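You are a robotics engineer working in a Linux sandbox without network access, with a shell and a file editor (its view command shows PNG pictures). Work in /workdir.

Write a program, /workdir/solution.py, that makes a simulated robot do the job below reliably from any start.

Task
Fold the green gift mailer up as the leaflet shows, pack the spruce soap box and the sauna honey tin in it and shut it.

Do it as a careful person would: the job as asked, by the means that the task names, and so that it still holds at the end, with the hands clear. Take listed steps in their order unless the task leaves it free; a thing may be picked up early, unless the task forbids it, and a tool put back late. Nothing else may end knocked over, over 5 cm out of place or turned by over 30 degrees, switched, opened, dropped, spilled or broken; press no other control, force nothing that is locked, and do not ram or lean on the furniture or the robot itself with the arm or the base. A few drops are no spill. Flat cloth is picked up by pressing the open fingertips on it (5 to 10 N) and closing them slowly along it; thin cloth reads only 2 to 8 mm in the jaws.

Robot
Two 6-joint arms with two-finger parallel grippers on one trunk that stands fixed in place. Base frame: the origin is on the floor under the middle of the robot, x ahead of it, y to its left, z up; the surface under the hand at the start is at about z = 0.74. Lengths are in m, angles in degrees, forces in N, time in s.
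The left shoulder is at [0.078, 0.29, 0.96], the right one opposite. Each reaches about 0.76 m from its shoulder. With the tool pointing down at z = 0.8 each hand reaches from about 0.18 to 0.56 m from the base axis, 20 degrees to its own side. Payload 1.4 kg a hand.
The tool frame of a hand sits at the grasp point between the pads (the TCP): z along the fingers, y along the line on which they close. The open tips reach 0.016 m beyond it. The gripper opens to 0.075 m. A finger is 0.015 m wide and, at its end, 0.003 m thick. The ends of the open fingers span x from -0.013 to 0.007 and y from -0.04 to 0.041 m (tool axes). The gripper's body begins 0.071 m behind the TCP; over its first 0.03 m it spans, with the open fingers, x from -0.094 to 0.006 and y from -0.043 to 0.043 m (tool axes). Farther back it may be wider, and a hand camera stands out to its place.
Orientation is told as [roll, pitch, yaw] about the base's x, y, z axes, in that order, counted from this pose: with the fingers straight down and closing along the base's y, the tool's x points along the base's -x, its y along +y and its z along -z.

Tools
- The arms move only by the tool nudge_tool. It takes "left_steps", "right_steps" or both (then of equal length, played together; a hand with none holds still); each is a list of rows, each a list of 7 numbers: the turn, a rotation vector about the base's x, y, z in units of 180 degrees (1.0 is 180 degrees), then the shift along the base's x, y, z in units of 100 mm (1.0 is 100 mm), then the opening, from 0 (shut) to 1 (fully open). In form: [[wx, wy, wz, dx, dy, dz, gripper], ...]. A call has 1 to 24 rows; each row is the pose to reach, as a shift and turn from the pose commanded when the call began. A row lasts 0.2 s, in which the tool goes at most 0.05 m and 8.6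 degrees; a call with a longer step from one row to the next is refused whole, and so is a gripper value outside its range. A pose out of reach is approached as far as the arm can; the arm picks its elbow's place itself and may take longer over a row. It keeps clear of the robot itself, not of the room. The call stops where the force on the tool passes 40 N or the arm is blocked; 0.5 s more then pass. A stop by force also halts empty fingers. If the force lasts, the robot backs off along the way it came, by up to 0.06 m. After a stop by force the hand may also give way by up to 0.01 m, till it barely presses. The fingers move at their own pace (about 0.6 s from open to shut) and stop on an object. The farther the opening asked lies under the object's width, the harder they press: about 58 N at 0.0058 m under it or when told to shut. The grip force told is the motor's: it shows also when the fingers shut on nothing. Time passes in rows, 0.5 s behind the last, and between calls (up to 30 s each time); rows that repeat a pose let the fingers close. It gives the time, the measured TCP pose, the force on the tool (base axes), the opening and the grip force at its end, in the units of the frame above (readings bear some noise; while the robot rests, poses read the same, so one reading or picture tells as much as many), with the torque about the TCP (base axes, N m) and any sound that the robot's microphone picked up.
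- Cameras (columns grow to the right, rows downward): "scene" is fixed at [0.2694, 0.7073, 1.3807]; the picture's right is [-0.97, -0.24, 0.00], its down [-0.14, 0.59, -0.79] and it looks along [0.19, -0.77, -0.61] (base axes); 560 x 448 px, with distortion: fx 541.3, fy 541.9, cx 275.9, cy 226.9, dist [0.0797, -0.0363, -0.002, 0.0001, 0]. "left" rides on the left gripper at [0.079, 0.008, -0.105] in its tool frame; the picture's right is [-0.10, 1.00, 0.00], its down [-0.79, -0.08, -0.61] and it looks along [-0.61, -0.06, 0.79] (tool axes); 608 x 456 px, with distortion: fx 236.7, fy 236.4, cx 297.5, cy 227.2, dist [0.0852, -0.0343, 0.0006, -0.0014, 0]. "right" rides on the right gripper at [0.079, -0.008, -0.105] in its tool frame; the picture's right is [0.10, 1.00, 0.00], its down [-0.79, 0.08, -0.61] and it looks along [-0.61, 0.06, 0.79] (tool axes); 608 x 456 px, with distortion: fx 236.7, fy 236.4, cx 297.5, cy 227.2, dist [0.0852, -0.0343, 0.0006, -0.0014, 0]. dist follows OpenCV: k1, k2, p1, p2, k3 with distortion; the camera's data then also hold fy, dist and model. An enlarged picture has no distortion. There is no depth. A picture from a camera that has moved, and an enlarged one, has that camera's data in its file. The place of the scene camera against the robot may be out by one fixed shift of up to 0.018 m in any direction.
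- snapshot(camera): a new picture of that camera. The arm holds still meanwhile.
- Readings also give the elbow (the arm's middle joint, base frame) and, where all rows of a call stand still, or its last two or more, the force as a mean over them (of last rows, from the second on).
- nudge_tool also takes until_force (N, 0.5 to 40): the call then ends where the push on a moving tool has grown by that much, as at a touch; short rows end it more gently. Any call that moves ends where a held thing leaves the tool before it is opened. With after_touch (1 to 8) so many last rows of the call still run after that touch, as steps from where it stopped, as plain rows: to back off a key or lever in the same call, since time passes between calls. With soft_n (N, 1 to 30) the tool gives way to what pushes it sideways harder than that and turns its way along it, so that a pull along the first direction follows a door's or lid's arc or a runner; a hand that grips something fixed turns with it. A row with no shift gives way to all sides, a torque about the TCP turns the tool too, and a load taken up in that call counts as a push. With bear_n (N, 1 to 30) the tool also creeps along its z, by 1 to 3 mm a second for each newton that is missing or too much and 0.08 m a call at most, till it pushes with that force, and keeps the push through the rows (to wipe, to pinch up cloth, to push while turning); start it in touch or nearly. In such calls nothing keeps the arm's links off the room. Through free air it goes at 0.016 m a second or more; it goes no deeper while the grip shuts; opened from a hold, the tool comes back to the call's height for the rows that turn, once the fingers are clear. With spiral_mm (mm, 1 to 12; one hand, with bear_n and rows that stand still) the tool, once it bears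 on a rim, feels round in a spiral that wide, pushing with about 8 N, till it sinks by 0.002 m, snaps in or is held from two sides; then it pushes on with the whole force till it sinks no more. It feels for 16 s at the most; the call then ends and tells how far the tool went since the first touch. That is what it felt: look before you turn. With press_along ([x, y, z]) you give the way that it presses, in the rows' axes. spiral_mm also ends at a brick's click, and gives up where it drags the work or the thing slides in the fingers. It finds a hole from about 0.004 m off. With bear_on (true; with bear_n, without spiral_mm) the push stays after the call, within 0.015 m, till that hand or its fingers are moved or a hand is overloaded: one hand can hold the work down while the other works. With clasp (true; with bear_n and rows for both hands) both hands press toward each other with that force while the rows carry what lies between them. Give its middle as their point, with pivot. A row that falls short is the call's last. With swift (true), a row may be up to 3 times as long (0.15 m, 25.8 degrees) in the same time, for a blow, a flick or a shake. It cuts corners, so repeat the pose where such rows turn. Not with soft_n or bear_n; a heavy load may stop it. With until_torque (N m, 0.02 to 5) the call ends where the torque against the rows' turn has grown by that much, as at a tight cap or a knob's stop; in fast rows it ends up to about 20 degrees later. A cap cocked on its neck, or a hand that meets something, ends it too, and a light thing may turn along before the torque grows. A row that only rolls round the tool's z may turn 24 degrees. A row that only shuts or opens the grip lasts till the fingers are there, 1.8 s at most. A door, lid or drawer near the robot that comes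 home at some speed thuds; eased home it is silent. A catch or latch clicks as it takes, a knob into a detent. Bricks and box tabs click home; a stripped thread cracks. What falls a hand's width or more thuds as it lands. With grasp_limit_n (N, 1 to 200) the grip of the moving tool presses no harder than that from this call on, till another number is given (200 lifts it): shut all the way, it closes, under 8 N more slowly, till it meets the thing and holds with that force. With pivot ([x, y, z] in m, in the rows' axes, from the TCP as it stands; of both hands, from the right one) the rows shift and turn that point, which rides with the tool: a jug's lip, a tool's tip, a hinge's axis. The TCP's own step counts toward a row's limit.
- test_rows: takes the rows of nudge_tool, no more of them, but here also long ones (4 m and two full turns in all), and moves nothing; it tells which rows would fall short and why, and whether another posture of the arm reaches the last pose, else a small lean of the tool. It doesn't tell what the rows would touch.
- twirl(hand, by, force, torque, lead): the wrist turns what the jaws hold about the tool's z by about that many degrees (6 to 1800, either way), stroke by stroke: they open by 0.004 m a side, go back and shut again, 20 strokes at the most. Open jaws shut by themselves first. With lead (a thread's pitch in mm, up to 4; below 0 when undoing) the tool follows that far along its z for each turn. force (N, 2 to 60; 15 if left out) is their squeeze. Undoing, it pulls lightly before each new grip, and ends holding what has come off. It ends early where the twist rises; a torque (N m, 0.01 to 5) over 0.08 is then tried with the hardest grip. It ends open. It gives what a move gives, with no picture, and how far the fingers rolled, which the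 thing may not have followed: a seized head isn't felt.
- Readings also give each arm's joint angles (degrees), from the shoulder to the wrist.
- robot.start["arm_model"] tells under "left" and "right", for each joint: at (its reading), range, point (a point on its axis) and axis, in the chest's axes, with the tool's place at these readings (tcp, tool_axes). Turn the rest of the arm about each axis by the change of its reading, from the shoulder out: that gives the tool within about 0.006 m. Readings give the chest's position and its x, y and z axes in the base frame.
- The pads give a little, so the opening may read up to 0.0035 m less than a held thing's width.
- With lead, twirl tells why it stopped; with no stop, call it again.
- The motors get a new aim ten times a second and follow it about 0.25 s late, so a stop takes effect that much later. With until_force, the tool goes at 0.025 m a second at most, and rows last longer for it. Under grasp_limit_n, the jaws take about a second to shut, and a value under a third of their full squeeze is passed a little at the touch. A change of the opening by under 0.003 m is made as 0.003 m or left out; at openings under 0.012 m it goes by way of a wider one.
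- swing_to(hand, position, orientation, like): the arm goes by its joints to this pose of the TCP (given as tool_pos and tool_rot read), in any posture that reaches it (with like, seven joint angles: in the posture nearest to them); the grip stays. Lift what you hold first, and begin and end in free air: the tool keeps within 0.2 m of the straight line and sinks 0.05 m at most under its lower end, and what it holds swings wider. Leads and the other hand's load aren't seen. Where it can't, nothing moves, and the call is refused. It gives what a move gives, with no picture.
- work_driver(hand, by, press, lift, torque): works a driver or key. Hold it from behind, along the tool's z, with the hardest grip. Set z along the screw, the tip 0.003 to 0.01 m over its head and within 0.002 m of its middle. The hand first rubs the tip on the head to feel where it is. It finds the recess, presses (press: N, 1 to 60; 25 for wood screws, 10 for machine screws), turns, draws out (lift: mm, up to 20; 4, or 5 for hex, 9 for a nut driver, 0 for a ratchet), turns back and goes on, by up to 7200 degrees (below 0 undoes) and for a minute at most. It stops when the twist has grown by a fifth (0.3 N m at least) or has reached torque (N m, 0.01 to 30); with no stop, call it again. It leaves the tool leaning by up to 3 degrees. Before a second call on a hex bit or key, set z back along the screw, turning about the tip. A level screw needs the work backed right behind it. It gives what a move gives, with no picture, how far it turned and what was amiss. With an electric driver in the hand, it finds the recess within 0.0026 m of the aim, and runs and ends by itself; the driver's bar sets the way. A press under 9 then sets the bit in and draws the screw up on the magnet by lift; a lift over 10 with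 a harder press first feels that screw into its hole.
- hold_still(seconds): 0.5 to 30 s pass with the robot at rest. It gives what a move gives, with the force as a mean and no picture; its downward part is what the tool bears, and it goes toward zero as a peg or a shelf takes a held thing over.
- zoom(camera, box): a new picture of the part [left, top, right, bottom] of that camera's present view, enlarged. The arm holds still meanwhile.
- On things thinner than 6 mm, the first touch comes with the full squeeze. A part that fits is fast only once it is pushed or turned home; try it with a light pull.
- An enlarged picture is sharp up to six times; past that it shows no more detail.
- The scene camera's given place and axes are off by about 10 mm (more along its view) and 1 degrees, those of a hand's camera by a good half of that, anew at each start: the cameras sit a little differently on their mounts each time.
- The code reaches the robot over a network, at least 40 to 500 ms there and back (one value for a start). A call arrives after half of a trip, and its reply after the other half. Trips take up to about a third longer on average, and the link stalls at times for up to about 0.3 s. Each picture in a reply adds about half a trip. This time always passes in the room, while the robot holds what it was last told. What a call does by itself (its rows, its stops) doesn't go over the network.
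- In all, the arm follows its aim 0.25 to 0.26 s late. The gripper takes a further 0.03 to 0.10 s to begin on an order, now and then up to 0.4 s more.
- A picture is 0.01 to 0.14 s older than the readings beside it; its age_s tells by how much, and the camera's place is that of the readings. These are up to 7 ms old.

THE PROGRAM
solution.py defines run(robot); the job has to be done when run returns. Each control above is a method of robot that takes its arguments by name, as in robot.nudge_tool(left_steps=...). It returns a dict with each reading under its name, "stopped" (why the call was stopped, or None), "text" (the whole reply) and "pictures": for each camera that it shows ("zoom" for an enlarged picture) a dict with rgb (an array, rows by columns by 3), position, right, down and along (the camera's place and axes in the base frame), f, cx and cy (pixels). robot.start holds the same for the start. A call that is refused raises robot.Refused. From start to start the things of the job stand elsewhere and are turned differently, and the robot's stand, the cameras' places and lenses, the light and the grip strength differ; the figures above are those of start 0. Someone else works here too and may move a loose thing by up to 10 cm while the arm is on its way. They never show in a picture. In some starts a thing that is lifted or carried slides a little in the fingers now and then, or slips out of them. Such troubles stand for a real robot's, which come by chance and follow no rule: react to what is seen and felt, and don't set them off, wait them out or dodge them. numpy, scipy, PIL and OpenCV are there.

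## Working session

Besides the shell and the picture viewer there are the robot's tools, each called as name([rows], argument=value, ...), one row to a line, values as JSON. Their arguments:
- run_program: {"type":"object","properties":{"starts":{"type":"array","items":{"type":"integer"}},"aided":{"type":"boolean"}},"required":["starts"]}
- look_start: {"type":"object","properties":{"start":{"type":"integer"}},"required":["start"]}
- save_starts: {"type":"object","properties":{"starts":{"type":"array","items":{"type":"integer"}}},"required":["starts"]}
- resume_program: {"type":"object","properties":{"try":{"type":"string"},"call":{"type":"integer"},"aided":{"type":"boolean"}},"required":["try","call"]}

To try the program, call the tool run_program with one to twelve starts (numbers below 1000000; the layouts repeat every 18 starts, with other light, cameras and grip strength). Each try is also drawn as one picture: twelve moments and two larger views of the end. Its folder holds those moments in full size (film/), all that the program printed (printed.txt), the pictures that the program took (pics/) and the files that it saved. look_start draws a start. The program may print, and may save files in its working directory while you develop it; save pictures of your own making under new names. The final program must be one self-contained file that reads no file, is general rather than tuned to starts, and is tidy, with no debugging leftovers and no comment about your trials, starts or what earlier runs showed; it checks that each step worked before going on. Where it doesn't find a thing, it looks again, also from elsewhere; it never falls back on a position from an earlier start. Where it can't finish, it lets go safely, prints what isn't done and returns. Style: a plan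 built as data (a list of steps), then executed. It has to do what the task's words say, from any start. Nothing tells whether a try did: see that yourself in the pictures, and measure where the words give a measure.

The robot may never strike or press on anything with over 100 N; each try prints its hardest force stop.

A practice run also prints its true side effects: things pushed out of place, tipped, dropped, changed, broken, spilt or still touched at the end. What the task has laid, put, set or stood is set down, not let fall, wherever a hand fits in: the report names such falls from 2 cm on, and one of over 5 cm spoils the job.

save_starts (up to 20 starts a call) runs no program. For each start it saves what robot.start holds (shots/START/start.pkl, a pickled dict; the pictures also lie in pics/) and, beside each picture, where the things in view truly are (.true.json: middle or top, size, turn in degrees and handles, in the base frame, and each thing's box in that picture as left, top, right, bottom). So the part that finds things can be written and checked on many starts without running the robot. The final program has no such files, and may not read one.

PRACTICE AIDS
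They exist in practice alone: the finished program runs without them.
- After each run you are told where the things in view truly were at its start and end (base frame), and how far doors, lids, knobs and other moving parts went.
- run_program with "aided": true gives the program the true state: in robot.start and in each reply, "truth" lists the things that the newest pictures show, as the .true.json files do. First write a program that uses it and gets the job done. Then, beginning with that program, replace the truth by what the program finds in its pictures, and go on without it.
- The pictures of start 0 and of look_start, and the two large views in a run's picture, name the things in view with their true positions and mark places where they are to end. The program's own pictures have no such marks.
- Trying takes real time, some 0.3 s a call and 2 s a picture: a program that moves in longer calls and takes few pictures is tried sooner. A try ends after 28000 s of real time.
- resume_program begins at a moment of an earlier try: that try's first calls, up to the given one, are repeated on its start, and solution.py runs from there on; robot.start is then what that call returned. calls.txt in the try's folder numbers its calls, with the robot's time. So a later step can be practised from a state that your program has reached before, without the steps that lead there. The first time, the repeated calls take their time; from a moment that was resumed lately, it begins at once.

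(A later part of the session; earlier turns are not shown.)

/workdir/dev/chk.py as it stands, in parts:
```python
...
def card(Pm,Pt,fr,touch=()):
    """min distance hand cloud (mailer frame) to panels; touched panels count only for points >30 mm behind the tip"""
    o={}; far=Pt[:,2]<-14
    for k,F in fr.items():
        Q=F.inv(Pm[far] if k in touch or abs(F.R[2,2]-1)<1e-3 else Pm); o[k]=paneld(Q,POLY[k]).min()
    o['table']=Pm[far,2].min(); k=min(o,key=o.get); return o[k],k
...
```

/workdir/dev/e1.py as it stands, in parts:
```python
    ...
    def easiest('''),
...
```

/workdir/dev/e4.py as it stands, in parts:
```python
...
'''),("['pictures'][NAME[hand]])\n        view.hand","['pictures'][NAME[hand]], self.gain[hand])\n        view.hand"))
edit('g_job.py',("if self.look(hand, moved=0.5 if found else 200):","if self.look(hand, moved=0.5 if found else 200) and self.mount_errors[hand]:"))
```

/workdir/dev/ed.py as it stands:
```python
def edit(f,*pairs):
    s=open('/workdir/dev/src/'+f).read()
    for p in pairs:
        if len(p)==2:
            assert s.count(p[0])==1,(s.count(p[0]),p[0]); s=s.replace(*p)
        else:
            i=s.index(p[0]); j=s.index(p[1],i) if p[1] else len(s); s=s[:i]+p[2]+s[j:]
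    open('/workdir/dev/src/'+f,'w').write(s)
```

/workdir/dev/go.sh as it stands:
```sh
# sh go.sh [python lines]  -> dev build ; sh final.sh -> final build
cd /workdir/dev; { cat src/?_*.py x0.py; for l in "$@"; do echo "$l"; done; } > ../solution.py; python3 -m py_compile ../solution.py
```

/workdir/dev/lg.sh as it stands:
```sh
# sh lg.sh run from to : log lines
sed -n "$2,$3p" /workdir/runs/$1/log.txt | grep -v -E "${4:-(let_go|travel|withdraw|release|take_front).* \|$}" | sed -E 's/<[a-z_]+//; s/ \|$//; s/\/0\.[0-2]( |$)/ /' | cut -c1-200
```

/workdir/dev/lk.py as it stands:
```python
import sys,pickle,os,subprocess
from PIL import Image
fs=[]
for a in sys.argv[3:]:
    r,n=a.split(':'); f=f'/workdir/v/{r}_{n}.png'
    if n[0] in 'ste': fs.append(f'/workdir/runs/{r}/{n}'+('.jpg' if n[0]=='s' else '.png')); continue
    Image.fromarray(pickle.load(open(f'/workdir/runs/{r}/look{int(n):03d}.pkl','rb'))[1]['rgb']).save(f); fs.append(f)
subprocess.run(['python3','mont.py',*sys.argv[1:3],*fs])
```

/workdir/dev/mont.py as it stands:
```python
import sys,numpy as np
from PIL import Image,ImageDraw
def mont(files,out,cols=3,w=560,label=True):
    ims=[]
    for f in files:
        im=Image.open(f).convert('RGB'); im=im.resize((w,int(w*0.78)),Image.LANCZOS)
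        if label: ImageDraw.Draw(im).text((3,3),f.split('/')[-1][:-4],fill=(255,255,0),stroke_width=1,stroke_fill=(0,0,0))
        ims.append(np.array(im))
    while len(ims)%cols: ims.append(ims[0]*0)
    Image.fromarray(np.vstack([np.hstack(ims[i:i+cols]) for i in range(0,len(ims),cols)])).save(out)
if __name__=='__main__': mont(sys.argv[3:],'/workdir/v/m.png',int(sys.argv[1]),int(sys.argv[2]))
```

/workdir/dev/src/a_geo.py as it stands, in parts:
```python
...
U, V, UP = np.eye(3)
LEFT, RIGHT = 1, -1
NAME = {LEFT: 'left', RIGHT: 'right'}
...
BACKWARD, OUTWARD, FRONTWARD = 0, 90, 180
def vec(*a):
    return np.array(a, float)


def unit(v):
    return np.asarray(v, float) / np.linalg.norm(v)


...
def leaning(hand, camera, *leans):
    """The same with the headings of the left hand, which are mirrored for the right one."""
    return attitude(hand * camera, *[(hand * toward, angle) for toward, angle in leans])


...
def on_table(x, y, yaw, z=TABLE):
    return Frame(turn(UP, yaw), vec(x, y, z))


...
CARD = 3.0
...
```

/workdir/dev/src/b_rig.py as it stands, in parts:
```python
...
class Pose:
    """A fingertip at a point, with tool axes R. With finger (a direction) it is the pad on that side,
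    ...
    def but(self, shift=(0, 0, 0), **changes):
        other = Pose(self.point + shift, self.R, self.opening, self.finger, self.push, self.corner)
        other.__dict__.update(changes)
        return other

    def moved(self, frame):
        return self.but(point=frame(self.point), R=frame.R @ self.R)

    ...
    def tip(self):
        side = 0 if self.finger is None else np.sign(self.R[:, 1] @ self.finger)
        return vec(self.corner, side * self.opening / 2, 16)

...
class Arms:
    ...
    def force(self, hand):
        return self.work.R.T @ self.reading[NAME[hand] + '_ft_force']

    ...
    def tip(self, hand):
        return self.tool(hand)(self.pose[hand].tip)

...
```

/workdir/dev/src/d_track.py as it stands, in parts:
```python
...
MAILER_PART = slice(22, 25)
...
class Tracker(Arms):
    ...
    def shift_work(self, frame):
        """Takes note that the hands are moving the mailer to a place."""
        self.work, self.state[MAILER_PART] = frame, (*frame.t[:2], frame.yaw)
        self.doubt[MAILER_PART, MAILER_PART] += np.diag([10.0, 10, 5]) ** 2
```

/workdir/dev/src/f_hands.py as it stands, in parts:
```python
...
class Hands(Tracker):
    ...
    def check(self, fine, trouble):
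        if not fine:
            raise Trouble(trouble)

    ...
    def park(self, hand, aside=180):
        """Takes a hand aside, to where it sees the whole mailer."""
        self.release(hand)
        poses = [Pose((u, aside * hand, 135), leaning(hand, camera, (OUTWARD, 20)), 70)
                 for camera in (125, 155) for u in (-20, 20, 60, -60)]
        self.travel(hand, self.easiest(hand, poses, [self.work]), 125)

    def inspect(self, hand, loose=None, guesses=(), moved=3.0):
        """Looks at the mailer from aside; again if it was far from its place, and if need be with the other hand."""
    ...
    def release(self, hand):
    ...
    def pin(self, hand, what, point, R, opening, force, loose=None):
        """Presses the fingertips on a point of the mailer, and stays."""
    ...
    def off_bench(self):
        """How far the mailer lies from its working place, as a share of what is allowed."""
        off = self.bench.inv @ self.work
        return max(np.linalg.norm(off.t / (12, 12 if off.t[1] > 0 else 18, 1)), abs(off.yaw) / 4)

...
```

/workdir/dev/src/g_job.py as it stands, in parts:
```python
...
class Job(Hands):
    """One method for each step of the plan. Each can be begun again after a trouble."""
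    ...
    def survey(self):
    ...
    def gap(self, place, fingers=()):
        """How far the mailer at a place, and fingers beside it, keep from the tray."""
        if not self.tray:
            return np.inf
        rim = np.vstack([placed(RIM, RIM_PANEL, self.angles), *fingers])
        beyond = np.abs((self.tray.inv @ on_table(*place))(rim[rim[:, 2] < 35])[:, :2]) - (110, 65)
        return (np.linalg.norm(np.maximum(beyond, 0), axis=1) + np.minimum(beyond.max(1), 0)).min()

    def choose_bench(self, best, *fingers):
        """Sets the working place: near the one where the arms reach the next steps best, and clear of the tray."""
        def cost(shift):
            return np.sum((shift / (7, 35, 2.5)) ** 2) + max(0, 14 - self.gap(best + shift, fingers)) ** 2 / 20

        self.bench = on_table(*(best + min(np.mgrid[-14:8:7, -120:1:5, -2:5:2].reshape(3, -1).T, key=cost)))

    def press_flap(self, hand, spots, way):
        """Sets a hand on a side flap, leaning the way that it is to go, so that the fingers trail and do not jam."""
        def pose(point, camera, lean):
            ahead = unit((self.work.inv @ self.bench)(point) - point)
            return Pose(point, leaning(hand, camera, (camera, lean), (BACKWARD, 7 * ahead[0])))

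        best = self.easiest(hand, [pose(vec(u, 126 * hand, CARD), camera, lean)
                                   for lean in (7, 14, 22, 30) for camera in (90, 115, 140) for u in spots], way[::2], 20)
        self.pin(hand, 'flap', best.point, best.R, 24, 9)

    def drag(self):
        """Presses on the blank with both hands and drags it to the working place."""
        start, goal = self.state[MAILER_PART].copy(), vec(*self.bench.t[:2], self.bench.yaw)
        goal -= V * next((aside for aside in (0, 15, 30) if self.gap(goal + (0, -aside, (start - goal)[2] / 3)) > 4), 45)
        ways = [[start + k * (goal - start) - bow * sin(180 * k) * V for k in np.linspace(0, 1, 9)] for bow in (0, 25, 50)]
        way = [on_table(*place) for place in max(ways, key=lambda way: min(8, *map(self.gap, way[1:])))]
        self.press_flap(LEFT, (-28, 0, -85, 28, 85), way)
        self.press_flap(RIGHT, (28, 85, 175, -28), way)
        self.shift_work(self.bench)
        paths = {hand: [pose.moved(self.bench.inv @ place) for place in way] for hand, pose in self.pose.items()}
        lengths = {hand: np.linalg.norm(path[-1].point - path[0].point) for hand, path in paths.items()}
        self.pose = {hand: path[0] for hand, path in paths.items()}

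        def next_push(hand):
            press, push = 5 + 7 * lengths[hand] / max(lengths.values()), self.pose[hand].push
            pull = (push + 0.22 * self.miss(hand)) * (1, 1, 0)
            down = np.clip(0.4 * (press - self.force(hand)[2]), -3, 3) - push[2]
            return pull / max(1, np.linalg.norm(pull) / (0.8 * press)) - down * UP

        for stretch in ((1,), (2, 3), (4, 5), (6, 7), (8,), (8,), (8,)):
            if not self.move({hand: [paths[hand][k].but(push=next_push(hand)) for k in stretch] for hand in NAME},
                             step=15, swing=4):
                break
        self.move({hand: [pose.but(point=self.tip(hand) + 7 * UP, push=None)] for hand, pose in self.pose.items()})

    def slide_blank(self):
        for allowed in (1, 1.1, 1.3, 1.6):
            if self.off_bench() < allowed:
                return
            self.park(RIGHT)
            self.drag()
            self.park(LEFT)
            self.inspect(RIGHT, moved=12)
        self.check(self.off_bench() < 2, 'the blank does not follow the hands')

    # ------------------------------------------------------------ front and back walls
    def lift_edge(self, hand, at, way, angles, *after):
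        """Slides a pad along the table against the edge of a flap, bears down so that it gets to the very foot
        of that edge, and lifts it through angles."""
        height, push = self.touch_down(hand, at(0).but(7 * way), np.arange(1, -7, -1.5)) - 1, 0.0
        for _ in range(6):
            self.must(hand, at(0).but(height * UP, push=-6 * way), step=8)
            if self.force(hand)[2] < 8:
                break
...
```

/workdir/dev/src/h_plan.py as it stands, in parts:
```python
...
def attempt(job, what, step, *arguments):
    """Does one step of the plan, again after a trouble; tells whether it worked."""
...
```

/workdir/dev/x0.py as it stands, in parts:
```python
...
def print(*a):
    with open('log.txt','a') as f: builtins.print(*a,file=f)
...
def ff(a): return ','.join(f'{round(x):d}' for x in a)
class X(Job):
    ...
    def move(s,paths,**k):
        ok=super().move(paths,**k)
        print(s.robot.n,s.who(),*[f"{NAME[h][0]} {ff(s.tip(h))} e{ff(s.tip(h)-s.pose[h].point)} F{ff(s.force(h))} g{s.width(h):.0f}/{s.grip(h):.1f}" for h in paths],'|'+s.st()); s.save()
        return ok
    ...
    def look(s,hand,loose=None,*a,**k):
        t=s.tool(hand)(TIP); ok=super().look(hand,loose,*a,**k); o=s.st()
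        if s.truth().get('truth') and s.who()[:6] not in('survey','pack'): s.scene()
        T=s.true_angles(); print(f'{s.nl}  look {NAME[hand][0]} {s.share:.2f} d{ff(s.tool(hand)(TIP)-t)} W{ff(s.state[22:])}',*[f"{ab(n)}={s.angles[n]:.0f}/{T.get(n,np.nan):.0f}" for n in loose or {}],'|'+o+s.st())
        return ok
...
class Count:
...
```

run_program(starts=[0,4,27], aided=true)

```text
start 0: the program ran to its end; ended at 253 s after 190 calls; force stops 0; side effects: none; picture: runs/087_start0/film.png
truly, at the start (base frame, m): green gift mailer middle [0.276, -0.104, 0.741], turned -76.0 degrees; spruce soap box middle [0.388, 0.231, 0.753], turned 119.0 degrees; green gift mailer inside top [0.28, -0.103, 0.743], turned -76.0 degrees; sauna honey tin middle [0.304, 0.191, 0.753], turned 109.0 degrees; green gift mailer back wall middle [0.358, -0.084, 0.741], turned to -0.0 degrees (shut 90.0, open 0.0); green gift mailer right back ear middle [0.383, -0.19, 0.741], turned to 0.0 degrees (shut 90.0, open 0.0); green gift mailer left back ear middle [0.331, 0.021, 0.741], turned to 0.0 degrees (shut 90.0, open 0.0); small order tray middle [0.348, 0.212, 0.745], turned 115.0 degrees; green gift mailer lid middle [0.439, -0.064, 0.741], turned to -0.0 degrees (shut 90.0, open 0.0); green gift mailer right outer wall middle [0.304, -0.22, 0.741], turned to -0.0 degrees (shut 90.0, open 0.0); green gift mailer front wall middle [0.194, -0.124, 0.741], turned to 0.0 degrees (shut 90.0, open 0.0); green gift mailer left outer wall middle [0.248, 0.011, 0.741], turned to -0.0 degrees (shut 90.0, open 0.0); green gift mailer left inner wall middle [0.232, 0.076, 0.741], turned to 0.0 degrees (shut 90.0, open 0.0); green gift mailer left wall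 top middle [0.24, 0.044, 0.741], turned to 0.0 degrees (shut 90.0, open 0.0); green gift mailer right lid wing middle [0.463, -0.161, 0.741], turned to 0.0 degrees (shut 90.0, open 0.0); green gift mailer right wall top middle [0.313, -0.253, 0.741], turned to 0.0 degrees (shut 90.0, open 0.0)
truly, at the end (base frame, m): green gift mailer middle [0.301, -0.132, 0.742], turned -84.0 degrees; spruce soap box middle [0.389, 0.231, 0.753], turned 120.0 degrees; green gift mailer inside top [0.305, -0.132, 0.743], turned -84.0 degrees; sauna honey tin middle [0.305, 0.191, 0.753], turned 110.0 degrees; green gift mailer right inner wall middle [0.322, -0.317, 0.742], turned to 0.0 degrees (shut 90.0, open 0.0); green gift mailer right wall top middle [0.318, -0.284, 0.742], turned to 0.2 degrees (shut 90.0, open 0.0); green gift mailer right outer wall middle [0.314, -0.25, 0.742], turned to 0.0 degrees (shut 90.0, open 0.0); green gift mailer left inner wall middle [0.28, 0.053, 0.742], turned to 0.0 degrees (shut 90.0, open 0.0); green gift mailer left front ear middle [0.206, -0.033, 0.742], turned to 0.0 degrees (shut 90.0, open 0.0); green gift mailer left wall top middle [0.284, 0.02, 0.742], turned to 0.2 degrees (shut 90.0, open 0.0); green gift mailer right back ear middle [0.396, -0.231, 0.742], turned to 0.1 degrees (shut 90.0, open 0.0); green gift mailer left outer wall middle [0.287, -0.014, 0.742], turned to 0.0 degrees (shut 90.0, open 0.0); green gift mailer right front ear middle [0.23, -0.249, 0.742], turned to 0.0 degrees (shut 90.0, open 0.0); green gift mailer right lid wing middle [0.479, -0.212, 0.742], turned to 0.1 degrees (shut 90.0, open 0.0); green gift mailer left back ear middle [0.371, -0.015, 0.742], turned to 0.1 degrees (shut 90.0, open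 0.0); green gift mailer front wall middle [0.217, -0.142, 0.742], turned to 0.1 degrees (shut 90.0, open 0.0)
truly, parts that move: green gift mailer back wall turns from 90 (shut) to 0 (open) degrees: -0 at the start, -0 to -0 on the way, -0 at the end; green gift mailer right back ear turns from 90 (shut) to 0 (open) degrees: 0 at the start, 0 to 0.1 on the way, 0.1 at the end; green gift mailer left back ear turns from 90 (shut) to 0 (open) degrees: 0 at the start, -0.1 to 0.1 on the way, 0.1 at the end; green gift mailer lid turns from 90 (shut) to 0 (open) degrees: -0 at the start, -0 to -0 on the way, 0 at the end; green gift mailer right outer wall turns from 90 (shut) to 0 (open) degrees: -0 at the start, -0 to 0.1 on the way, 0 at the end; green gift mailer front wall turns from 90 (shut) to 0 (open) degrees: 0 at the start, 0 to 0.1 on the way, 0.1 at the end; green gift mailer left outer wall turns from 90 (shut) to 0 (open) degrees: -0 at the start, -0 to 0.2 on the way, 0 at the end; green gift mailer left inner wall turns from 90 (shut) to 0 (open) degrees: 0 at the start, 0 to 0 on the way, 0 at the end

start 4: the program ran to its end; ended at 248 s after 196 calls; force stops 0; side effects: none; picture: runs/087_start4/film.png
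truly, at the start (base frame, m): green gift mailer middle [0.296, -0.153, 0.741], turned -62.0 degrees; spruce soap box middle [0.368, 0.132, 0.753], turned -5.0 degrees; green gift mailer inside top [0.299, -0.151, 0.743], turned -62.0 degrees; sauna honey tin middle [0.383, 0.224, 0.753], turned -15.0 degrees; small order tray middle [0.375, 0.176, 0.745], turned -9.0 degrees; green gift mailer left lid wing middle [0.397, 0.013, 0.741], turned to 0.0 degrees (shut 90.0, open 0.0); green gift mailer left back ear middle [0.318, -0.018, 0.741], turned to 0.0 degrees (shut 90.0, open 0.0); green gift mailer left inner wall middle [0.208, 0.011, 0.741], turned to 0.0 degrees (shut 90.0, open 0.0); green gift mailer left wall top middle [0.223, -0.019, 0.741], turned to 0.0 degrees (shut 90.0, open 0.0); green gift mailer back wall middle [0.37, -0.113, 0.741], turned to -0.0 degrees (shut 90.0, open 0.0); green gift mailer left outer wall middle [0.239, -0.048, 0.741], turned to -0.0 degrees (shut 90.0, open 0.0); green gift mailer front wall middle [0.221, -0.193, 0.741], turned to 0.0 degrees (shut 90.0, open 0.0); green gift mailer right outer wall middle [0.352, -0.258, 0.741], turned to -0.0 degrees (shut 90.0, open 0.0); green gift mailer right back ear middle [0.42, -0.21, 0.741], turned to 0.0 degrees (shut 90.0, open 0.0); green gift mailer left front ear middle [0.171, -0.097, 0.741], turned to -0.0 degrees (shut 90.0, open 0.0); green gift mailer lid middle [0.443, -0.074, 0.741], turned to -0.0 degrees (shut 90.0, open 0.0)
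truly, at the end (base frame, m): green gift mailer middle [0.315, -0.131, 0.742], turned -82.0 degrees; spruce soap box middle [0.364, 0.148, 0.753], turned -8.0 degrees; green gift mailer inside top [0.319, -0.131, 0.743], turned -82.0 degrees; sauna honey tin middle [0.384, 0.239, 0.753], turned -18.0 degrees; green gift mailer right inner wall middle [0.342, -0.315, 0.742], turned to 0.0 degrees (shut 90.0, open 0.0); green gift mailer right wall top middle [0.337, -0.283, 0.742], turned to 0.3 degrees (shut 90.0, open 0.0); green gift mailer right outer wall middle [0.333, -0.249, 0.742], turned to 0.0 degrees (shut 90.0, open 0.0); green gift mailer left inner wall middle [0.289, 0.053, 0.742], turned to 0.1 degrees (shut 90.0, open 0.0); green gift mailer left front ear middle [0.218, -0.036, 0.742], turned to 0.0 degrees (shut 90.0, open 0.0); green gift mailer left wall top middle [0.294, 0.02, 0.742], turned to 0.2 degrees (shut 90.0, open 0.0); green gift mailer right back ear middle [0.413, -0.227, 0.742], turned to 0.1 degrees (shut 90.0, open 0.0); green gift mailer right front ear middle [0.249, -0.251, 0.742], turned to 0.0 degrees (shut 90.0, open 0.0); green gift mailer left outer wall middle [0.298, -0.014, 0.742], turned to 0.0 degrees (shut 90.0, open 0.0); green gift mailer right lid wing middle [0.496, -0.206, 0.742], turned to 0.1 degrees (shut 90.0, open 0.0); green gift mailer left back ear middle [0.382, -0.012, 0.742], turned to 0.1 degrees (shut 90.0, open 0.0); green gift mailer back wall middle [0.399, -0.119, 0.741], turned to 0.0 degrees (shut 90.0, open 0.0)
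truly, parts that move: green gift mailer left lid wing turns from 90 (shut) to 0 (open) degrees: 0 at the start, 0 to 0.1 on the way, 0.1 at the end; green gift mailer left back ear turns from 90 (shut) to 0 (open) degrees: 0 at the start, -0.1 to 0.1 on the way, 0.1 at the end; green gift mailer left inner wall turns from 90 (shut) to 0 (open) degrees: 0 at the start, 0 to 0.1 on the way, 0.1 at the end; green gift mailer left wall top turns from 90 (shut) to 0 (open) degrees: 0 at the start, 0 to 0.2 on the way, 0.2 at the end; green gift mailer back wall turns from 90 (shut) to 0 (open) degrees: -0 at the start, -0 to -0 on the way, 0 at the end; green gift mailer left outer wall turns from 90 (shut) to 0 (open) degrees: -0 at the start, -0 to 0.2 on the way, 0 at the end; green gift mailer front wall turns from 90 (shut) to 0 (open) degrees: 0 at the start, 0 to 0.1 on the way, 0.1 at the end; green gift mailer right outer wall turns from 90 (shut) to 0 (open) degrees: -0 at the start, -0 to 0.1 on the way, 0 at the end

start 27: the program ran to its end; ended at 230 s after 189 calls; force stops 0; side effects: none; picture: runs/087_start27/film.png
truly, at the start (base frame, m): green gift mailer middle [0.376, -0.231, 0.741], turned -76.0 degrees; spruce soap box middle [0.473, 0.122, 0.753], turned -99.0 degrees; green gift mailer inside top [0.38, -0.23, 0.743], turned -76.0 degrees; sauna honey tin middle [0.563, 0.101, 0.753], turned -109.0 degrees; green gift mailer front wall middle [0.294, -0.251, 0.741], turned to 0.0 degrees (shut 90.0, open 0.0); green gift mailer left front ear middle [0.269, -0.145, 0.741], turned to -0.0 degrees (shut 90.0, open 0.0); green gift mailer left outer wall middle [0.348, -0.115, 0.741], turned to -0.0 degrees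 (shut 90.0, open 0.0); green gift mailer back wall middle [0.458, -0.211, 0.741], turned to -0.0 degrees (shut 90.0, open 0.0); green gift mailer left wall top middle [0.34, -0.082, 0.741], turned to 0.0 degrees (shut 90.0, open 0.0); green gift mailer right front ear middle [0.321, -0.356, 0.741], turned to -0.0 degrees (shut 90.0, open 0.0); green gift mailer right outer wall middle [0.404, -0.346, 0.741], turned to -0.0 degrees (shut 90.0, open 0.0); green gift mailer left back ear middle [0.431, -0.106, 0.741], turned to 0.0 degrees (shut 90.0, open 0.0); green gift mailer left inner wall middle [0.332, -0.05, 0.741], turned to 0.0 degrees (shut 90.0, open 0.0); green gift mailer right wall top middle [0.412, -0.379, 0.741], turned to 0.0 degrees (shut 90.0, open 0.0); green gift mailer right back ear middle [0.482, -0.317, 0.741], turned to 0.0 degrees (shut 90.0, open 0.0); green gift mailer lid middle [0.539, -0.191, 0.741], turned to -0.0 degrees (shut 90.0, open 0.0)
truly, at the end (base frame, m): green gift mailer middle [0.297, -0.127, 0.741], turned -79.0 degrees; spruce soap box middle [0.473, 0.123, 0.753], turned -99.0 degrees; green gift mailer inside top [0.301, -0.127, 0.743], turned -79.0 degrees; green gift mailer right inner wall middle [0.332, -0.31, 0.742], turned to 0.0 degrees (shut 90.0, open 0.0); green gift mailer right wall top middle [0.326, -0.277, 0.742], turned to 0.2 degrees (shut 90.0, open 0.0); green gift mailer left inner wall middle [0.262, 0.056, 0.742], turned to -0.0 degrees (shut 90.0, open 0.0); green gift mailer right outer wall middle [0.319, -0.244, 0.742], turned to 0.0 degrees (shut 90.0, open 0.0); green gift mailer left wall top middle [0.268, 0.023, 0.742], turned to 0.2 degrees (shut 90.0, open 0.0); green gift mailer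 left front ear middle [0.195, -0.036, 0.742], turned to 0.0 degrees (shut 90.0, open 0.0); green gift mailer left outer wall middle [0.275, -0.01, 0.742], turned to 0.0 degrees (shut 90.0, open 0.0); green gift mailer right back ear middle [0.399, -0.218, 0.742], turned to 0.1 degrees (shut 90.0, open 0.0); green gift mailer right front ear middle [0.236, -0.25, 0.742], turned to 0.0 degrees (shut 90.0, open 0.0); green gift mailer left back ear middle [0.358, -0.005, 0.742], turned to 0.1 degrees (shut 90.0, open 0.0); green gift mailer right lid wing middle [0.481, -0.193, 0.742], turned to 0.1 degrees (shut 90.0, open 0.0); green gift mailer front wall middle [0.214, -0.143, 0.742], turned to 0.0 degrees (shut 90.0, open 0.0); green gift mailer back wall middle [0.38, -0.111, 0.741], turned to -0.0 degrees (shut 90.0, open 0.0)
truly, parts that move: green gift mailer front wall turns from 90 (shut) to 0 (open) degrees: 0 at the start, 0 to 0 on the way, 0 at the end; green gift mailer left front ear turns from 90 (shut) to 0 (open) degrees: -0 at the start, -0 to -0 on the way, 0 at the end; green gift mailer left outer wall turns from 90 (shut) to 0 (open) degrees: -0 at the start, -0 to 0.2 on the way, 0 at the end; green gift mailer back wall turns from 90 (shut) to 0 (open) degrees: -0 at the start, -0 to -0 on the way, -0 at the end; green gift mailer left wall top turns from 90 (shut) to 0 (open) degrees: 0 at the start, 0 to 0.2 on the way, 0.2 at the end; green gift mailer right front ear turns from 90 (shut) to 0 (open) degrees: -0 at the start, -0 to -0 on the way, 0 at the end; green gift mailer right outer wall turns from 90 (shut) to 0 (open) degrees: -0 at the start, -0 to -0 on the way, 0 at the end; green gift mailer left back ear turns from 90 (shut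) to 0 (open) degrees: 0 at the start, -0.1 to 0.1 on the way, 0.1 at the end
```

```bash
cd /workdir/dev && for d in ../runs/086*; do echo $d; tail -3 $d/printed.txt; grep -E "^RES|^Trouble|   !" $d/log.txt | cut -c1-110; done
```

```text
../runs/086*tail: cannot open '../runs/086*/printed.txt' for reading: No such file or directory
grep: ../runs/086*/log.txt: No such file or directory
```

```bash
cd /workdir/dev && for d in ../runs/087*; do echo $d; grep -E "^RES|^Trouble|   !" $d/log.txt | cut -c5-90; done; grep -E " one<" ../runs/087_start0/log.txt | head -14 | sed 's/one<[a-z<>]*//' | cut -c1-100
```

```text
../runs/087_start0
one16 want 104,-62,-36 err -39,-4,30 est -40,-2,30
one16 want -51,27,12 err 2,7,-10 est 4,6,-10
onebear10 want 87,-31,-32 err -28,-2,20 est -28,-3,20
onebear10 want -63,28,22 err 16,5,-14 est 16,6,-14
one10 want 75,-31,-28 err -30,2,21 est -30,2,21
one10 want -61,23,21 err 18,3,-19 est 19,4,-19
two15 want 72,-29,-23 err -18,22,7 est -17,21,7
two15 want -74,4,35 err 11,8,-10 est 8,10,-9
one22 want 83,-35,-33 err -24,-9,23 est -23,-10,22
 None ['row 2 (row 2: the arm would meet the other arm; short by 0.005 m and 2.0 degre
one22 want -68,35,20 err 13,11,-14 est 12,12,-13
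../runs/087_start27
one16 want -2,68,-34 err -7,-33,28 est -9,-35,28
one16 want -82,60,14 err 4,2,-10 est 5,6,-10
onebear10 want 86,-31,-32 err -20,-4,17 est -21,-8,17
onebear10 want -70,33,25 err 13,9,-13 est 13,11,-13
one10 want 78,-36,-29 err -22,-4,20 est -24,-4,21
one10 want -67,29,21 err 13,6,-15 est 16,7,-16
two15 want 75,-32,-26 err -15,16,7 est -16,15,7
two15 want -75,10,35 err 8,8,-9 est 6,11,-9
one22 want 85,-36,-33 err -17,-17,21 est -18,-19,21
one22 want -73,44,21 err 9,12,-11 est 10,14,-10
../runs/087_start4
one16 want 94,-11,-48 err -35,-8,33 est -36,-9,33
 None ['row 2 (row 2: the arm would meet the other arm; short by 0.013 m and 4.0 degre
one16 want -55,34,9 err 7,-1,-6 est 8,0,-5
onebear10 want 83,-25,-37 err -26,-6,23 est -26,-10,22
onebear10 want -65,35,20 err 18,-5,-12 est 17,-2,-11
one10 want 74,-23,-31 err -27,-6,24 est -27,-8,24
one10 want -64,33,18 err 19,-5,-19 est 20,-3,-20
two15 want 71,-22,-22 err -21,8,8 est -20,5,8
two15 want -71,20,34 err 15,-1,-11 est 13,2,-10
one22 want 78,-27,-32 err -18,-14,20 est -19,-16,19
 None ['row 2 (row 2: the arm would meet the other arm; short by 0.02 m and 6.0 degree
one22 want -72,41,23 err 14,5,-14 est 15,8,-13
18  r -34,21,3 e5,-7,0 F-5,1,13 g72/1.2 | M(292,-124,0,15,0)
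19  r -3,2,3 e3,-14,0 F-4,2,11 g72/1.3 | M(308,-144,0,15,0)
20  r 25,-12,3 e1,-15,-1 F-6,1,14 g72/1.5 | M(324,-158,0,12,0)
21  r 52,-25,2 e-1,-15,-1 F-4,2,13 g72/1.5 | M(341,-169,0,8,0)
22  r 48,-28,9 e-4,-4,0 F2,2,-1 g72/0.0 |
37  r 78,-48,3 e-2,2,-1 F6,-7,18 g72/0.0 | M(328,-160,0,9,0)
38  r 70,-33,3 e-1,4,-1 F5,-7,11 g72/0.1 | M(317,-152,0,9,0)
39  r 61,-20,2 e-1,3,-1 F5,-5,20 g72/0.1 | M(307,-145,0,10,0)
40  r 52,-5,3 e-1,5,-1 F6,-6,18 g72/0.1 | M(295,-138,0,10,0)
41  r 58,-4,10 e6,2,0 F0,1,-2 g72/0.0 | M(292,-136,1,10,0)
53  r 53,-20,3 e0,-10,-1 F-5,0,10 g72/1.8 | M(350,-167,0,-2,0)
54  r 58,-22,5 e5,-2,-4 F3,2,-2 g72/0.0 |
67  r 53,-6,4 e0,4,1 F4,-3,10 g72/0.1 | M(308,-139,0,6,0)
68  r 46,7,8 e-7,12,-4 F1,-1,-3 g72/0.6 | M(305,-136,0,6,0)
```

```bash
cd /workdir/dev && cat > e5.py <<'E'
from ed import edit
edit('g_job.py',('''    def press_flap(''','''    # ------------------------------------------------------------ front and back''','''    def press_flap(self, hand, spots, way):
        """Sets a hand on a side flap, leaning the way that it is to go, so that the fingers trail and do not jam."""
        def pose(point, camera, lean):
            ahead = unit((self.work.inv @ way[-1])(point) - point)
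            return Pose(point, leaning(hand, camera, (camera, lean), (BACKWARD, 7 * ahead[0])))

        best = self.easiest(hand, [pose(vec(u, 126 * hand, CARD), camera, lean)
                                   for lean in (7, 14, 22, 30) for camera in (90, 115, 140) for u in spots], way[::3], 20)
        self.pin(hand, 'flap', best.point, best.R, 5, 15)

    def next_stretch(self):
        """Places along a stretch of the blank's way to the working place, with room to spare beside the tray.
        It aims somewhat beyond, since the fingers creep on the card."""
        start = self.state[MAILER_PART]
        shift = 1.15 * (vec(*self.bench.t[:2], self.bench.yaw) - start)
        length = np.hypot(abs(shift[0]) + 2.2 * abs(shift[2]), shift[1])
        shift *= min(1, 130 / length)
        for _ in range(8):
            if min(self.gap(start + shift * (1, 1, share)) for share in (0.6, 1)) < min(35, length / 4):
                shift -= 8 * V
        return [on_table(*(start + share * shift)) for share in np.linspace(0, 1, 7)]

    def drag(self):
        """Presses on the blank with both hands and drags it toward the working place."""
        way = self.next_stretch()
        self.press_flap(LEFT, (0, -28, 28, -85, 85), way)
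        self.press_flap(RIGHT, (28, 85, 175, -28), way)
        self.shift_work(way[-1])
        paths = {hand: [pose.moved(self.work.inv @ place) for place in way] for hand, pose in self.pose.items()}
        pushes = {hand: path[0].push + 7.5 * unit(path[-1].point - path[0].point) for hand, path in paths.items()}
        for part in ((1, 2), (3, 4), (5, 6, 6)):
            if not self.move({hand: [paths[hand][k].but(push=pushes[hand]) for k in part] for hand in NAME},
                             step=10, swing=4):
                break
            for hand in NAME:
                pushes[hand] = pushes[hand] - UP * np.clip(0.4 * (15 - self.force(hand)[2]), -4, 4)
        self.move({hand: [pose.but(point=self.tip(hand) + 7 * UP, push=None)] for hand, pose in self.pose.items()})
        for hand in NAME:
            self.release(hand)
        if not (self.look(RIGHT, moved=12) and self.look(LEFT)):
            self.inspect(RIGHT, moved=12)

    def slide_blank(self):
        self.park(RIGHT)
        for allowed in (1, 1, 1, 1.1, 1.3, 1.6, 2):
            if self.off_bench() < allowed:
                break
            self.drag()
        self.park(LEFT)
        self.inspect(RIGHT)
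        self.check(self.off_bench() < 2, 'the blank does not follow the hands')

'''))
E
python3 e5.py; cat > x1.py <<'E'
X.save=lambda s:None
_d=Job.drag
def drag(s):
    a=s.state[22:].copy(); w=s.next_stretch()[-1]; _d(s); print('RES leg want',ff(vec(*w.t[:2],w.yaw)-a),'got',ff(s.state[22:]-a),'gap',round(s.gap(s.state[22:])))
X.drag=drag
def run(robot):
    b=X(Count(robot)); b.survey(); home=b.state[22:].copy()
    for k in range(3):
        b.choose_bench(home if k%2 else (376,-105,-22)); attempt(b,'slide',Job.slide_blank); print('RES end',ff(b.state[22:]-(*b.bench.t[:2],b.bench.yaw)),b.reading['clock'])
E
sh go.sh "$(cat x1.py)"; sh lg.sh 085_start13 222 252; sh lg.sh 085_start32 133 147
```

```text
235  look r 0.94 d1,3,0 W396,-98,-10
237 lift_inner r -31,-230,15 e-4,-2,1 F-2,-1,1 g46 
238 touch_down r -32,-227,1 e-5,-1,1 F-1,0,1 g46 
239 touch_down r -30,-226,0 e-3,0,1 F0,-1,1 g46 
240 touch_down r -30,-226,-1 e-3,-1,2 F-2,-1,11 g46 
241 lift_edge r -30,-222,-1 e-3,-4,2 F-1,-11,22 g47/4.3
242 lift_edge r -30,-222,-1 e-3,-4,2 F-2,-12,18 g47/4.8
243 lift_edge r -30,-220,0 e-3,-2,2 F2,-6,-1 g47/0.6
244 lift_edge r -32,-215,-2 e-5,3,-1 F-2,-10,29 g46/2.1
245 lift_edge r -29,-231,26 e-2,-1,0 F0,0,2 g46 | ri=17 rt=6
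246  look r 1.02 d0,-1,0 W395,-97,-9 rt=24/6 ro=-2/0
248 stand_outer r -18,-236,16 e-3,-3,-1 F-2,1,2 g0/46.4
249 settle r -18,-229,10 e-3,-1,-1 F0,-1,1 g0/45.9
250 settle r -12,-230,10 e1,-2,-1 F-2,1,2 g0/45.9
251 settle r -16,-228,10 e-1,-1,-1 F2,-2,-3 g0/46.0
252 stand_outer r -17,-158,5 e-2,-5,-3 F0,-6,-2 g0/46.0 | ri=37 ro=4 rt=20 M(398,-99,1,-9,0)
253 stand_outer r -14,-155,11 e1,-13,-13 F2,-6,-10 g0/45.3 | B=84 ri=30 ro=6 rt=29
254 stand_outer r -10,-128,40 e5,-36,-14 F2,-17,1 g0/45.0 | ri=18 rt=93 M(403,-92,1,-7,0)
255 roll_over r -19,-123,44 e9,-30,-10 F6,-18,1 g0/45.9
256 roll_over r -30,-91,73 e-2,0,0 F1,-1,1 g26 | B=88 ri=22 ro=3 rt=69
257 roll_over r -32,-86,69 e-4,3,0 F2,-2,0 g26/0.5 | ri=24 rt=75
258 roll_over r -33,-85,62 e-5,0,-3 F-1,-2,2 g26 
259 roll_over r -32,-84,58 e-4,-2,-4 F-1,-3,2 g26 | rt=80
260 roll_over r -28,-82,57 e0,-3,-3 F0,0,-2 g34 | rt=70
261 roll_over r -28,-82,52 e0,-7,-5 F1,-2,3 g34 | ro=-0
262 roll_over r -29,-74,49 e-1,-6,-4 F0,-3,2 g34/0.6 | ri=27 rt=84
263 roll_over r -29,-71,43 e-1,-9,-3 F-4,-11,17 g34/0.9 | rt=87
   ! stopped in row 1 (right hand): the force on the tool passed its limit at 48 N (the readings are from after the stop); the commande []
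264 roll_over r -28,-76,41 e-6,-11,5 F-7,-5,19 g28/22.8 | ri=21 rt=93
Trouble in the step "roll the right side over its ears": the right arm did not get through its move.
145  look r 0.78 d10,10,-3 W403,-106,-17 B=91/89 rbe=-34/-38
147 fold_ear r 111,-104,19 e-7,0,-1 F0,0,2 g0/42.9
148 fold_ear r 39,-50,18 e-2,-1,-2 F-4,-1,4 g0/42.4 | rbe=172
149 fold_ear r 33,-107,21 e3,0,1 F-1,0,-4 g0/42.3 | rbe=89
151  look r 0.59 d-2,6,0 W397,-110,-14 B=89/89
== ckpt 7 call 152 t=176.8 turn the right back ear in | B=90 F=94 lbe=-38 lfe=-32 lo=-0 L=10 rbe=89 rfe=-32 ro=-0 403,-115,6,-18,4
154  look r 0.78 d6,-9,-2 W397,-110,-18 B=95/89 rfe=-24/-32
156 fold_ear r -102,-114,21 e-2,-2,-3 F1,1,2 g0/42.7
   ! stopped in row 10 (right hand): the force on the tool passed its limit at 46 N (the readings are from after the stop); the command []
157 fold_ear r -68,-88,15 e-27,-38,-9 F0,-1,2 g0 | rfe=9 M(410,-110,4,-16,3)
Trouble in the step "turn the right front ear in": the right arm did not get through its move.
```

run_program(starts=[0,22], aided=true)

```text
start 0: the program ran to its end; ended at 203 s after 179 calls; force stops 0; side effects: none; picture: runs/088_start0/film.png
truly, at the start (base frame, m): green gift mailer middle [0.276, -0.104, 0.741], turned -76.0 degrees; spruce soap box middle [0.388, 0.231, 0.753], turned 119.0 degrees; green gift mailer inside top [0.28, -0.103, 0.743], turned -76.0 degrees; sauna honey tin middle [0.304, 0.191, 0.753], turned 109.0 degrees; green gift mailer back wall middle [0.358, -0.084, 0.741], turned to -0.0 degrees (shut 90.0, open 0.0); green gift mailer right back ear middle [0.383, -0.19, 0.741], turned to 0.0 degrees (shut 90.0, open 0.0); green gift mailer left back ear middle [0.331, 0.021, 0.741], turned to 0.0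 degrees (shut 90.0, open 0.0); small order tray middle [0.348, 0.212, 0.745], turned 115.0 degrees; green gift mailer lid middle [0.439, -0.064, 0.741], turned to -0.0 degrees (shut 90.0, open 0.0); green gift mailer right outer wall middle [0.304, -0.22, 0.741], turned to -0.0 degrees (shut 90.0, open 0.0); green gift mailer front wall middle [0.194, -0.124, 0.741], turned to 0.0 degrees (shut 90.0, open 0.0); green gift mailer left outer wall middle [0.248, 0.011, 0.741], turned to -0.0 degrees (shut 90.0, open 0.0); green gift mailer left inner wall middle [0.232, 0.076, 0.741], turned to 0.0 degrees (shut 90.0, open 0.0); green gift mailer left wall top middle [0.24, 0.044, 0.741], turned to 0.0 degrees (shut 90.0, open 0.0); green gift mailer right lid wing middle [0.463, -0.161, 0.741], turned to 0.0 degrees (shut 90.0, open 0.0); green gift mailer right wall top middle [0.313, -0.253, 0.741], turned to 0.0 degrees (shut 90.0, open 0.0)
truly, at the end (base frame, m): green gift mailer middle [0.379, -0.096, 0.742], turned -109.0 degrees; spruce soap box middle [0.4, 0.238, 0.753], turned 124.0 degrees; green gift mailer inside top [0.382, -0.098, 0.743], turned -109.0 degrees; sauna honey tin middle [0.319, 0.192, 0.753], turned 114.0 degrees; green gift mailer right inner wall middle [0.318, -0.272, 0.742], turned to 0.2 degrees (shut 90.0, open 0.0); green gift mailer left inner wall middle [0.439, 0.08, 0.742], turned to -0.0 degrees (shut 90.0, open 0.0); green gift mailer left wall top middle [0.428, 0.048, 0.742], turned to 0.2 degrees (shut 90.0, open 0.0); green gift mailer right wall top middle [0.329, -0.241, 0.742], turned to 0.3 degrees (shut 90.0, open 0.0); green gift mailer left outer wall middle [0.417, 0.016, 0.742], turned to -0.0 degrees (shut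 90.0, open 0.0); green gift mailer right outer wall middle [0.34, -0.209, 0.742], turned to 0.0 degrees (shut 90.0, open 0.0); green gift mailer right front ear middle [0.265, -0.172, 0.742], turned to 0.0 degrees (shut 90.0, open 0.0); green gift mailer left front ear middle [0.335, 0.033, 0.742], turned to 0.0 degrees (shut 90.0, open 0.0); green gift mailer left back ear middle [0.493, -0.021, 0.742], turned to 0.0 degrees (shut 90.0, open 0.0); green gift mailer right back ear middle [0.422, -0.226, 0.742], turned to 0.1 degrees (shut 90.0, open 0.0); small order tray middle [0.362, 0.216, 0.745], turned 120.0 degrees; green gift mailer front wall middle [0.299, -0.069, 0.742], turned to 0.0 degrees (shut 90.0, open 0.0)
truly, parts that move: green gift mailer back wall turns from 90 (shut) to 0 (open) degrees: -0 at the start, -0 to -0 on the way, -0 at the end; green gift mailer right back ear turns from 90 (shut) to 0 (open) degrees: 0 at the start, 0 to 0.1 on the way, 0.1 at the end; green gift mailer left back ear turns from 90 (shut) to 0 (open) degrees: 0 at the start, -0.1 to 0 on the way, 0 at the end; green gift mailer lid turns from 90 (shut) to 0 (open) degrees: -0 at the start, -0 to -0 on the way, -0 at the end; green gift mailer right outer wall turns from 90 (shut) to 0 (open) degrees: -0 at the start, -0 to -0 on the way, 0 at the end; green gift mailer front wall turns from 90 (shut) to 0 (open) degrees: 0 at the start, 0 to 0 on the way, 0 at the end; green gift mailer left outer wall turns from 90 (shut) to 0 (open) degrees: -0 at the start, -0 to -0 on the way, -0 at the end; green gift mailer left inner wall turns from 90 (shut) to 0 (open) degrees: 0 at the start, -0.1 to 0 on the way, -0 at the end

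start 22: the program ran to its end; ended at 217 s after 222 calls; force stops 0; side effects: none; picture: runs/088_start22/film.png
truly, at the start (base frame, m): green gift mailer middle [0.296, -0.153, 0.741], turned -62.0 degrees; spruce soap box middle [0.368, 0.132, 0.753], turned -5.0 degrees; green gift mailer inside top [0.299, -0.151, 0.743], turned -62.0 degrees; sauna honey tin middle [0.383, 0.224, 0.753], turned -15.0 degrees; small order tray middle [0.375, 0.176, 0.745], turned -9.0 degrees; green gift mailer left lid wing middle [0.397, 0.013, 0.741], turned to 0.0 degrees (shut 90.0, open 0.0); green gift mailer left back ear middle [0.318, -0.018, 0.741], turned to 0.0 degrees (shut 90.0, open 0.0); green gift mailer left inner wall middle [0.208, 0.011, 0.741], turned to 0.0 degrees (shut 90.0, open 0.0); green gift mailer left wall top middle [0.223, -0.019, 0.741], turned to 0.0 degrees (shut 90.0, open 0.0); green gift mailer left outer wall middle [0.239, -0.048, 0.741], turned to -0.0 degrees (shut 90.0, open 0.0); green gift mailer front wall middle [0.221, -0.193, 0.741], turned to 0.0 degrees (shut 90.0, open 0.0); green gift mailer right outer wall middle [0.352, -0.258, 0.741], turned to -0.0 degrees (shut 90.0, open 0.0); green gift mailer back wall middle [0.37, -0.113, 0.741], turned to -0.0 degrees (shut 90.0, open 0.0); green gift mailer right front ear middle [0.273, -0.288, 0.741], turned to -0.0 degrees (shut 90.0, open 0.0); green gift mailer lid middle [0.443, -0.074, 0.741], turned to -0.0 degrees (shut 90.0, open 0.0); green gift mailer right wall top middle [0.368, -0.288, 0.741], turned to 0.0 degrees (shut 90.0, open 0.0)
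truly, at the end (base frame, m): green gift mailer middle [0.402, -0.14, 0.742], turned -115.0 degrees; spruce soap box middle [0.368, 0.132, 0.753], turned -5.0 degrees; green gift mailer inside top [0.406, -0.141, 0.743], turned -115.0 degrees; sauna honey tin middle [0.383, 0.224, 0.753], turned -15.0 degrees; green gift mailer right inner wall middle [0.324, -0.308, 0.742], turned to 0.0 degrees (shut 90.0, open 0.0); green gift mailer right wall top middle [0.338, -0.278, 0.742], turned to 0.3 degrees (shut 90.0, open 0.0); green gift mailer left inner wall middle [0.481, 0.029, 0.742], turned to 0.0 degrees (shut 90.0, open 0.0); green gift mailer left wall top middle [0.467, -0.001, 0.742], turned to 0.2 degrees (shut 90.0, open 0.0); green gift mailer right outer wall middle [0.352, -0.248, 0.742], turned to 0.0 degrees (shut 90.0, open 0.0); green gift mailer left front ear middle [0.373, -0.006, 0.742], turned to 0.1 degrees (shut 90.0, open 0.0); green gift mailer left outer wall middle [0.453, -0.032, 0.742], turned to -0.0 degrees (shut 90.0, open 0.0); green gift mailer right front ear middle [0.281, -0.203, 0.742], turned to 0.2 degrees (shut 90.0, open 0.0); small order tray middle [0.375, 0.176, 0.745], turned -9.0 degrees; green gift mailer right back ear middle [0.432, -0.273, 0.742], turned to 0.2 degrees (shut 90.0, open 0.0); green gift mailer left back ear middle [0.524, -0.076, 0.742], turned to 0.0 degrees (shut 90.0, open 0.0); green gift mailer front wall middle [0.326, -0.104, 0.742], turned to 0.0 degrees (shut 90.0, open 0.0)
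truly, parts that move: green gift mailer left lid wing turns from 90 (shut) to 0 (open) degrees: 0 at the start, 0 to 0.1 on the way, 0.1 at the end; green gift mailer left back ear turns from 90 (shut) to 0 (open) degrees: 0 at the start, -0.1 to 0.1 on the way, 0 at the end; green gift mailer left inner wall turns from 90 (shut) to 0 (open) degrees: 0 at the start, 0 to 0 on the way, 0 at the end; green gift mailer left wall top turns from 90 (shut) to 0 (open) degrees: 0 at the start, 0 to 0.2 on the way, 0.2 at the end; green gift mailer left outer wall turns from 90 (shut) to 0 (open) degrees: -0 at the start, -0 to -0 on the way, -0 at the end; green gift mailer front wall turns from 90 (shut) to 0 (open) degrees: 0 at the start, 0 to 0 on the way, 0 at the end; green gift mailer right outer wall turns from 90 (shut) to 0 (open) degrees: -0 at the start, -0 to 0.2 on the way, 0 at the end; green gift mailer back wall turns from 90 (shut) to 0 (open) degrees: -0 at the start, -0 to -0 on the way, -0 at the end
```

```bash
cd /workdir/dev && for d in ../runs/088*; do echo $d; grep -E "^RES|^Trouble|   !" $d/log.txt | cut -c5-90; done
```

```text
../runs/088_start0
leg want 74,-32,-26 got 75,-14,-2 gap 17
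leg want 32,15,-39 got 9,25,-24 gap 17
leg want 22,-13,-12 got 13,-11,-6 gap 43
end -6,0,4 88.8
leg want -74,-51,25 got -77,-62,22 gap 56
leg want -23,34,11 got -18,35,8 gap 18
end 1,0,-1 145.2
leg want 73,-6,-25 got 48,13,-20 gap 18
leg want 61,13,-17 got 51,22,-12 gap 37
end -1,11,3 202.2
../runs/088_start22
leg want 61,-49,-31 got 37,-49,-19 gap 51
leg want 57,-3,-30 got 55,-6,-28 gap 44
leg want 8,30,-5 got 11,40,-6 gap 28
end 5,-15,-3 77.6
leg want -61,-28,31 got -73,-38,26 gap 53
leg want -35,26,32 got -33,30,27 gap 32
end -2,-13,0 127.7
leg want 61,-27,-31 got 21,-48,-13 gap 79
leg want 59,19,-28 got 47,32,-22 gap 31
leg want 37,3,-18 got 26,15,-14 gap 14
leg want 8,26,-3 got 11,36,-4 gap 16
end 5,13,-2 216.4
```

```bash
cd /workdir/dev && sh lg.sh 088_start0 11 24 | cut -c1-130; grep -n "rbe=" ../runs/085_start13/log.txt | grep -v ckpt | head -8 | cut -c1-150; sh lg.sh 085_start32 122 133
```

```text
11  look l 0.93 d3,1,0 W272,-106,14
13 pin l 27,126,5 e-1,0,0 F0,0,1 g5 
14 pin l 27,126,3 e-1,0,-2 F1,0,14 g5 
16  look r 0.83 d-2,-1,1 W272,-105,14
18 pin r 28,-126,5 e0,0,0 F0,-1,2 g4 
19 pin r 27,-125,2 e-1,1,-2 F-2,-1,16 g4 
20 drag l -44,142,3 e19,2,-1 F-5,2,5 g5 r 25,-125,5 e14,-24,1 F-2,-1,1 g4/0.1 | M(314,-111,1,17,0) SOAP(400,238,12,124,0) TIN(319,
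21 drag l -13,143,1 e4,9,-3 F-7,2,8 g5 r 31,-139,3 e11,-24,-1 F-3,0,1 g4/0.0 | M(337,-115,1,17,0)
22 drag l 16,141,0 e-12,15,-5 F-9,2,13 g4 r 34,-145,2 e6,-19,-2 F-4,4,12 g4/0.9 | M(352,-119,1,12,0)
23 drag l 9,146,6 e-7,5,-1 F4,-3,-1 g5 r 36,-146,9 e1,-1,0 F2,1,-2 g4/0.0
70:75 fold_back r -4,-31,45 e-21,-1,10 F-3,0,16 g0/46.3 | B=140 lbe=-5 L=26 rbe=-5
71:76 crease<fold_back r -8,-31,35 e-18,-1,6 F5,-3,24 g0/46.4 | B=148 F=37 lbe=-23 rbe=-23
72:77 crease<fold_back r -12,-32,28 e-19,-2,3 F8,-1,30 g0/46.0 | B=152 F=32 lbe=-33 rbe=-33
73:78 crease<fold_back r -13,-33,24 e-19,-3,4 F7,-2,31 g0/45.9 | B=155 F=29 lbe=-45 L=21 rbe=-45
74:79 crease<fold_back r -14,-33,20 e-19,-3,4 F5,-1,29 g0/46.0 | B=160 F=23 lbe=-64 L=16 rbe=-64
75:80 crease<fold_back r -16,-33,16 e-19,-3,5 F7,-1,32 g0/45.9 | B=163 F=19 L=14 rbe=-78
79:84 fold_back r 39,-219,171 e-1,1,1 F4,0,1 g0/46.0 | B=99 F=32 lbe=-42 rbe=-42
114:121  look r 0.95 d3,0,-1 W404,-124,-13 B=102/97 rbe=-38/-42 |
bench 405,-105,-13 tray 411,245,138
136 travel l -58,81,75 e-3,3,0 F0,1,2 g42 | B=92
137  look l 0.75 d1,2,0 W381,-101,-22 B=94/92
140 take_front l -54,38,28 e1,0,-2 F-1,-1,1 g2/55.9 | F=90
141 hold_front l -58,36,29 e-3,-2,1 F-3,-2,3 g2/55.5 | B=90 F=94 M(403,-115,6,-18,4)
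142 hold_front l -61,36,24 e-6,-2,-4 F0,2,19 g2/56.2
```

```bash
cd /workdir/dev && sh lg.sh 085_start32 116 121; sh lg.sh 085_start13 108 121; python3 lk.py 3 520 085_start32:145 085_start32:t157 085_start13:127
```

```text
127 crease l -10,-18,12 e-6,10,-4 F-15,1,29 g0/38.5 | F=158 lfe=-55 rfe=-55
128 fold_front l -68,-27,48 e2,1,-1 F1,-1,-2 g0/37.8 | F=88 lfe=-32 rfe=-32
131  look l 0.99 d0,1,0 W382,-100,-22 F=99/nan B=95/nan
== ckpt 5 call 132 t=152.2 fold the front wall up | B=95 F=88 lbe=-38 lfe=-32 lo=-0 L=10 rbe=-38 rfe=-32 ro=-0 386,-105,1,-23,0
116 take_front l -56,37,28 e-1,-1,-2 F-4,2,1 g2/59.8 | B=97 F=90 L=12
117 hold_front l -59,39,28 e-4,1,0 F2,-2,2 g2/59.6 | M(398,-123,1,-15,0)
118 hold_front l -58,41,24 e-3,3,-5 F-1,3,25 g2/60.6 | M(401,-124,1,-14,0)
121  look r 0.95 d3,0,-1 W404,-124,-13 B=102/97 rbe=-38/-42
123 fold_ear r 114,-103,19 e-4,1,-1 F0,-1,1 g0/40.3
124 fold_ear r 57,-65,16 e16,-16,-4 F-3,-16,6 g0/40.3 | B=93 F=96 L=18 rbe=60 M(397,-108,0,-9,0)
125 fold_ear r 33,-107,22 e4,-1,2 F0,1,-3 g0/40.0 | F=98 L=15 M(389,-115,4,-13,3)
127  look r 0.66 d15,-8,-4 W389,-112,-12 B=101/93
== ckpt 7 call 128 t=153.1 turn the right back ear in | B=93 F=98 lbe=-42 lfe=-26 lo=-0 L=15 rbe=60 rfe=-26 ro=0 389,-115,4,-13,3
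```

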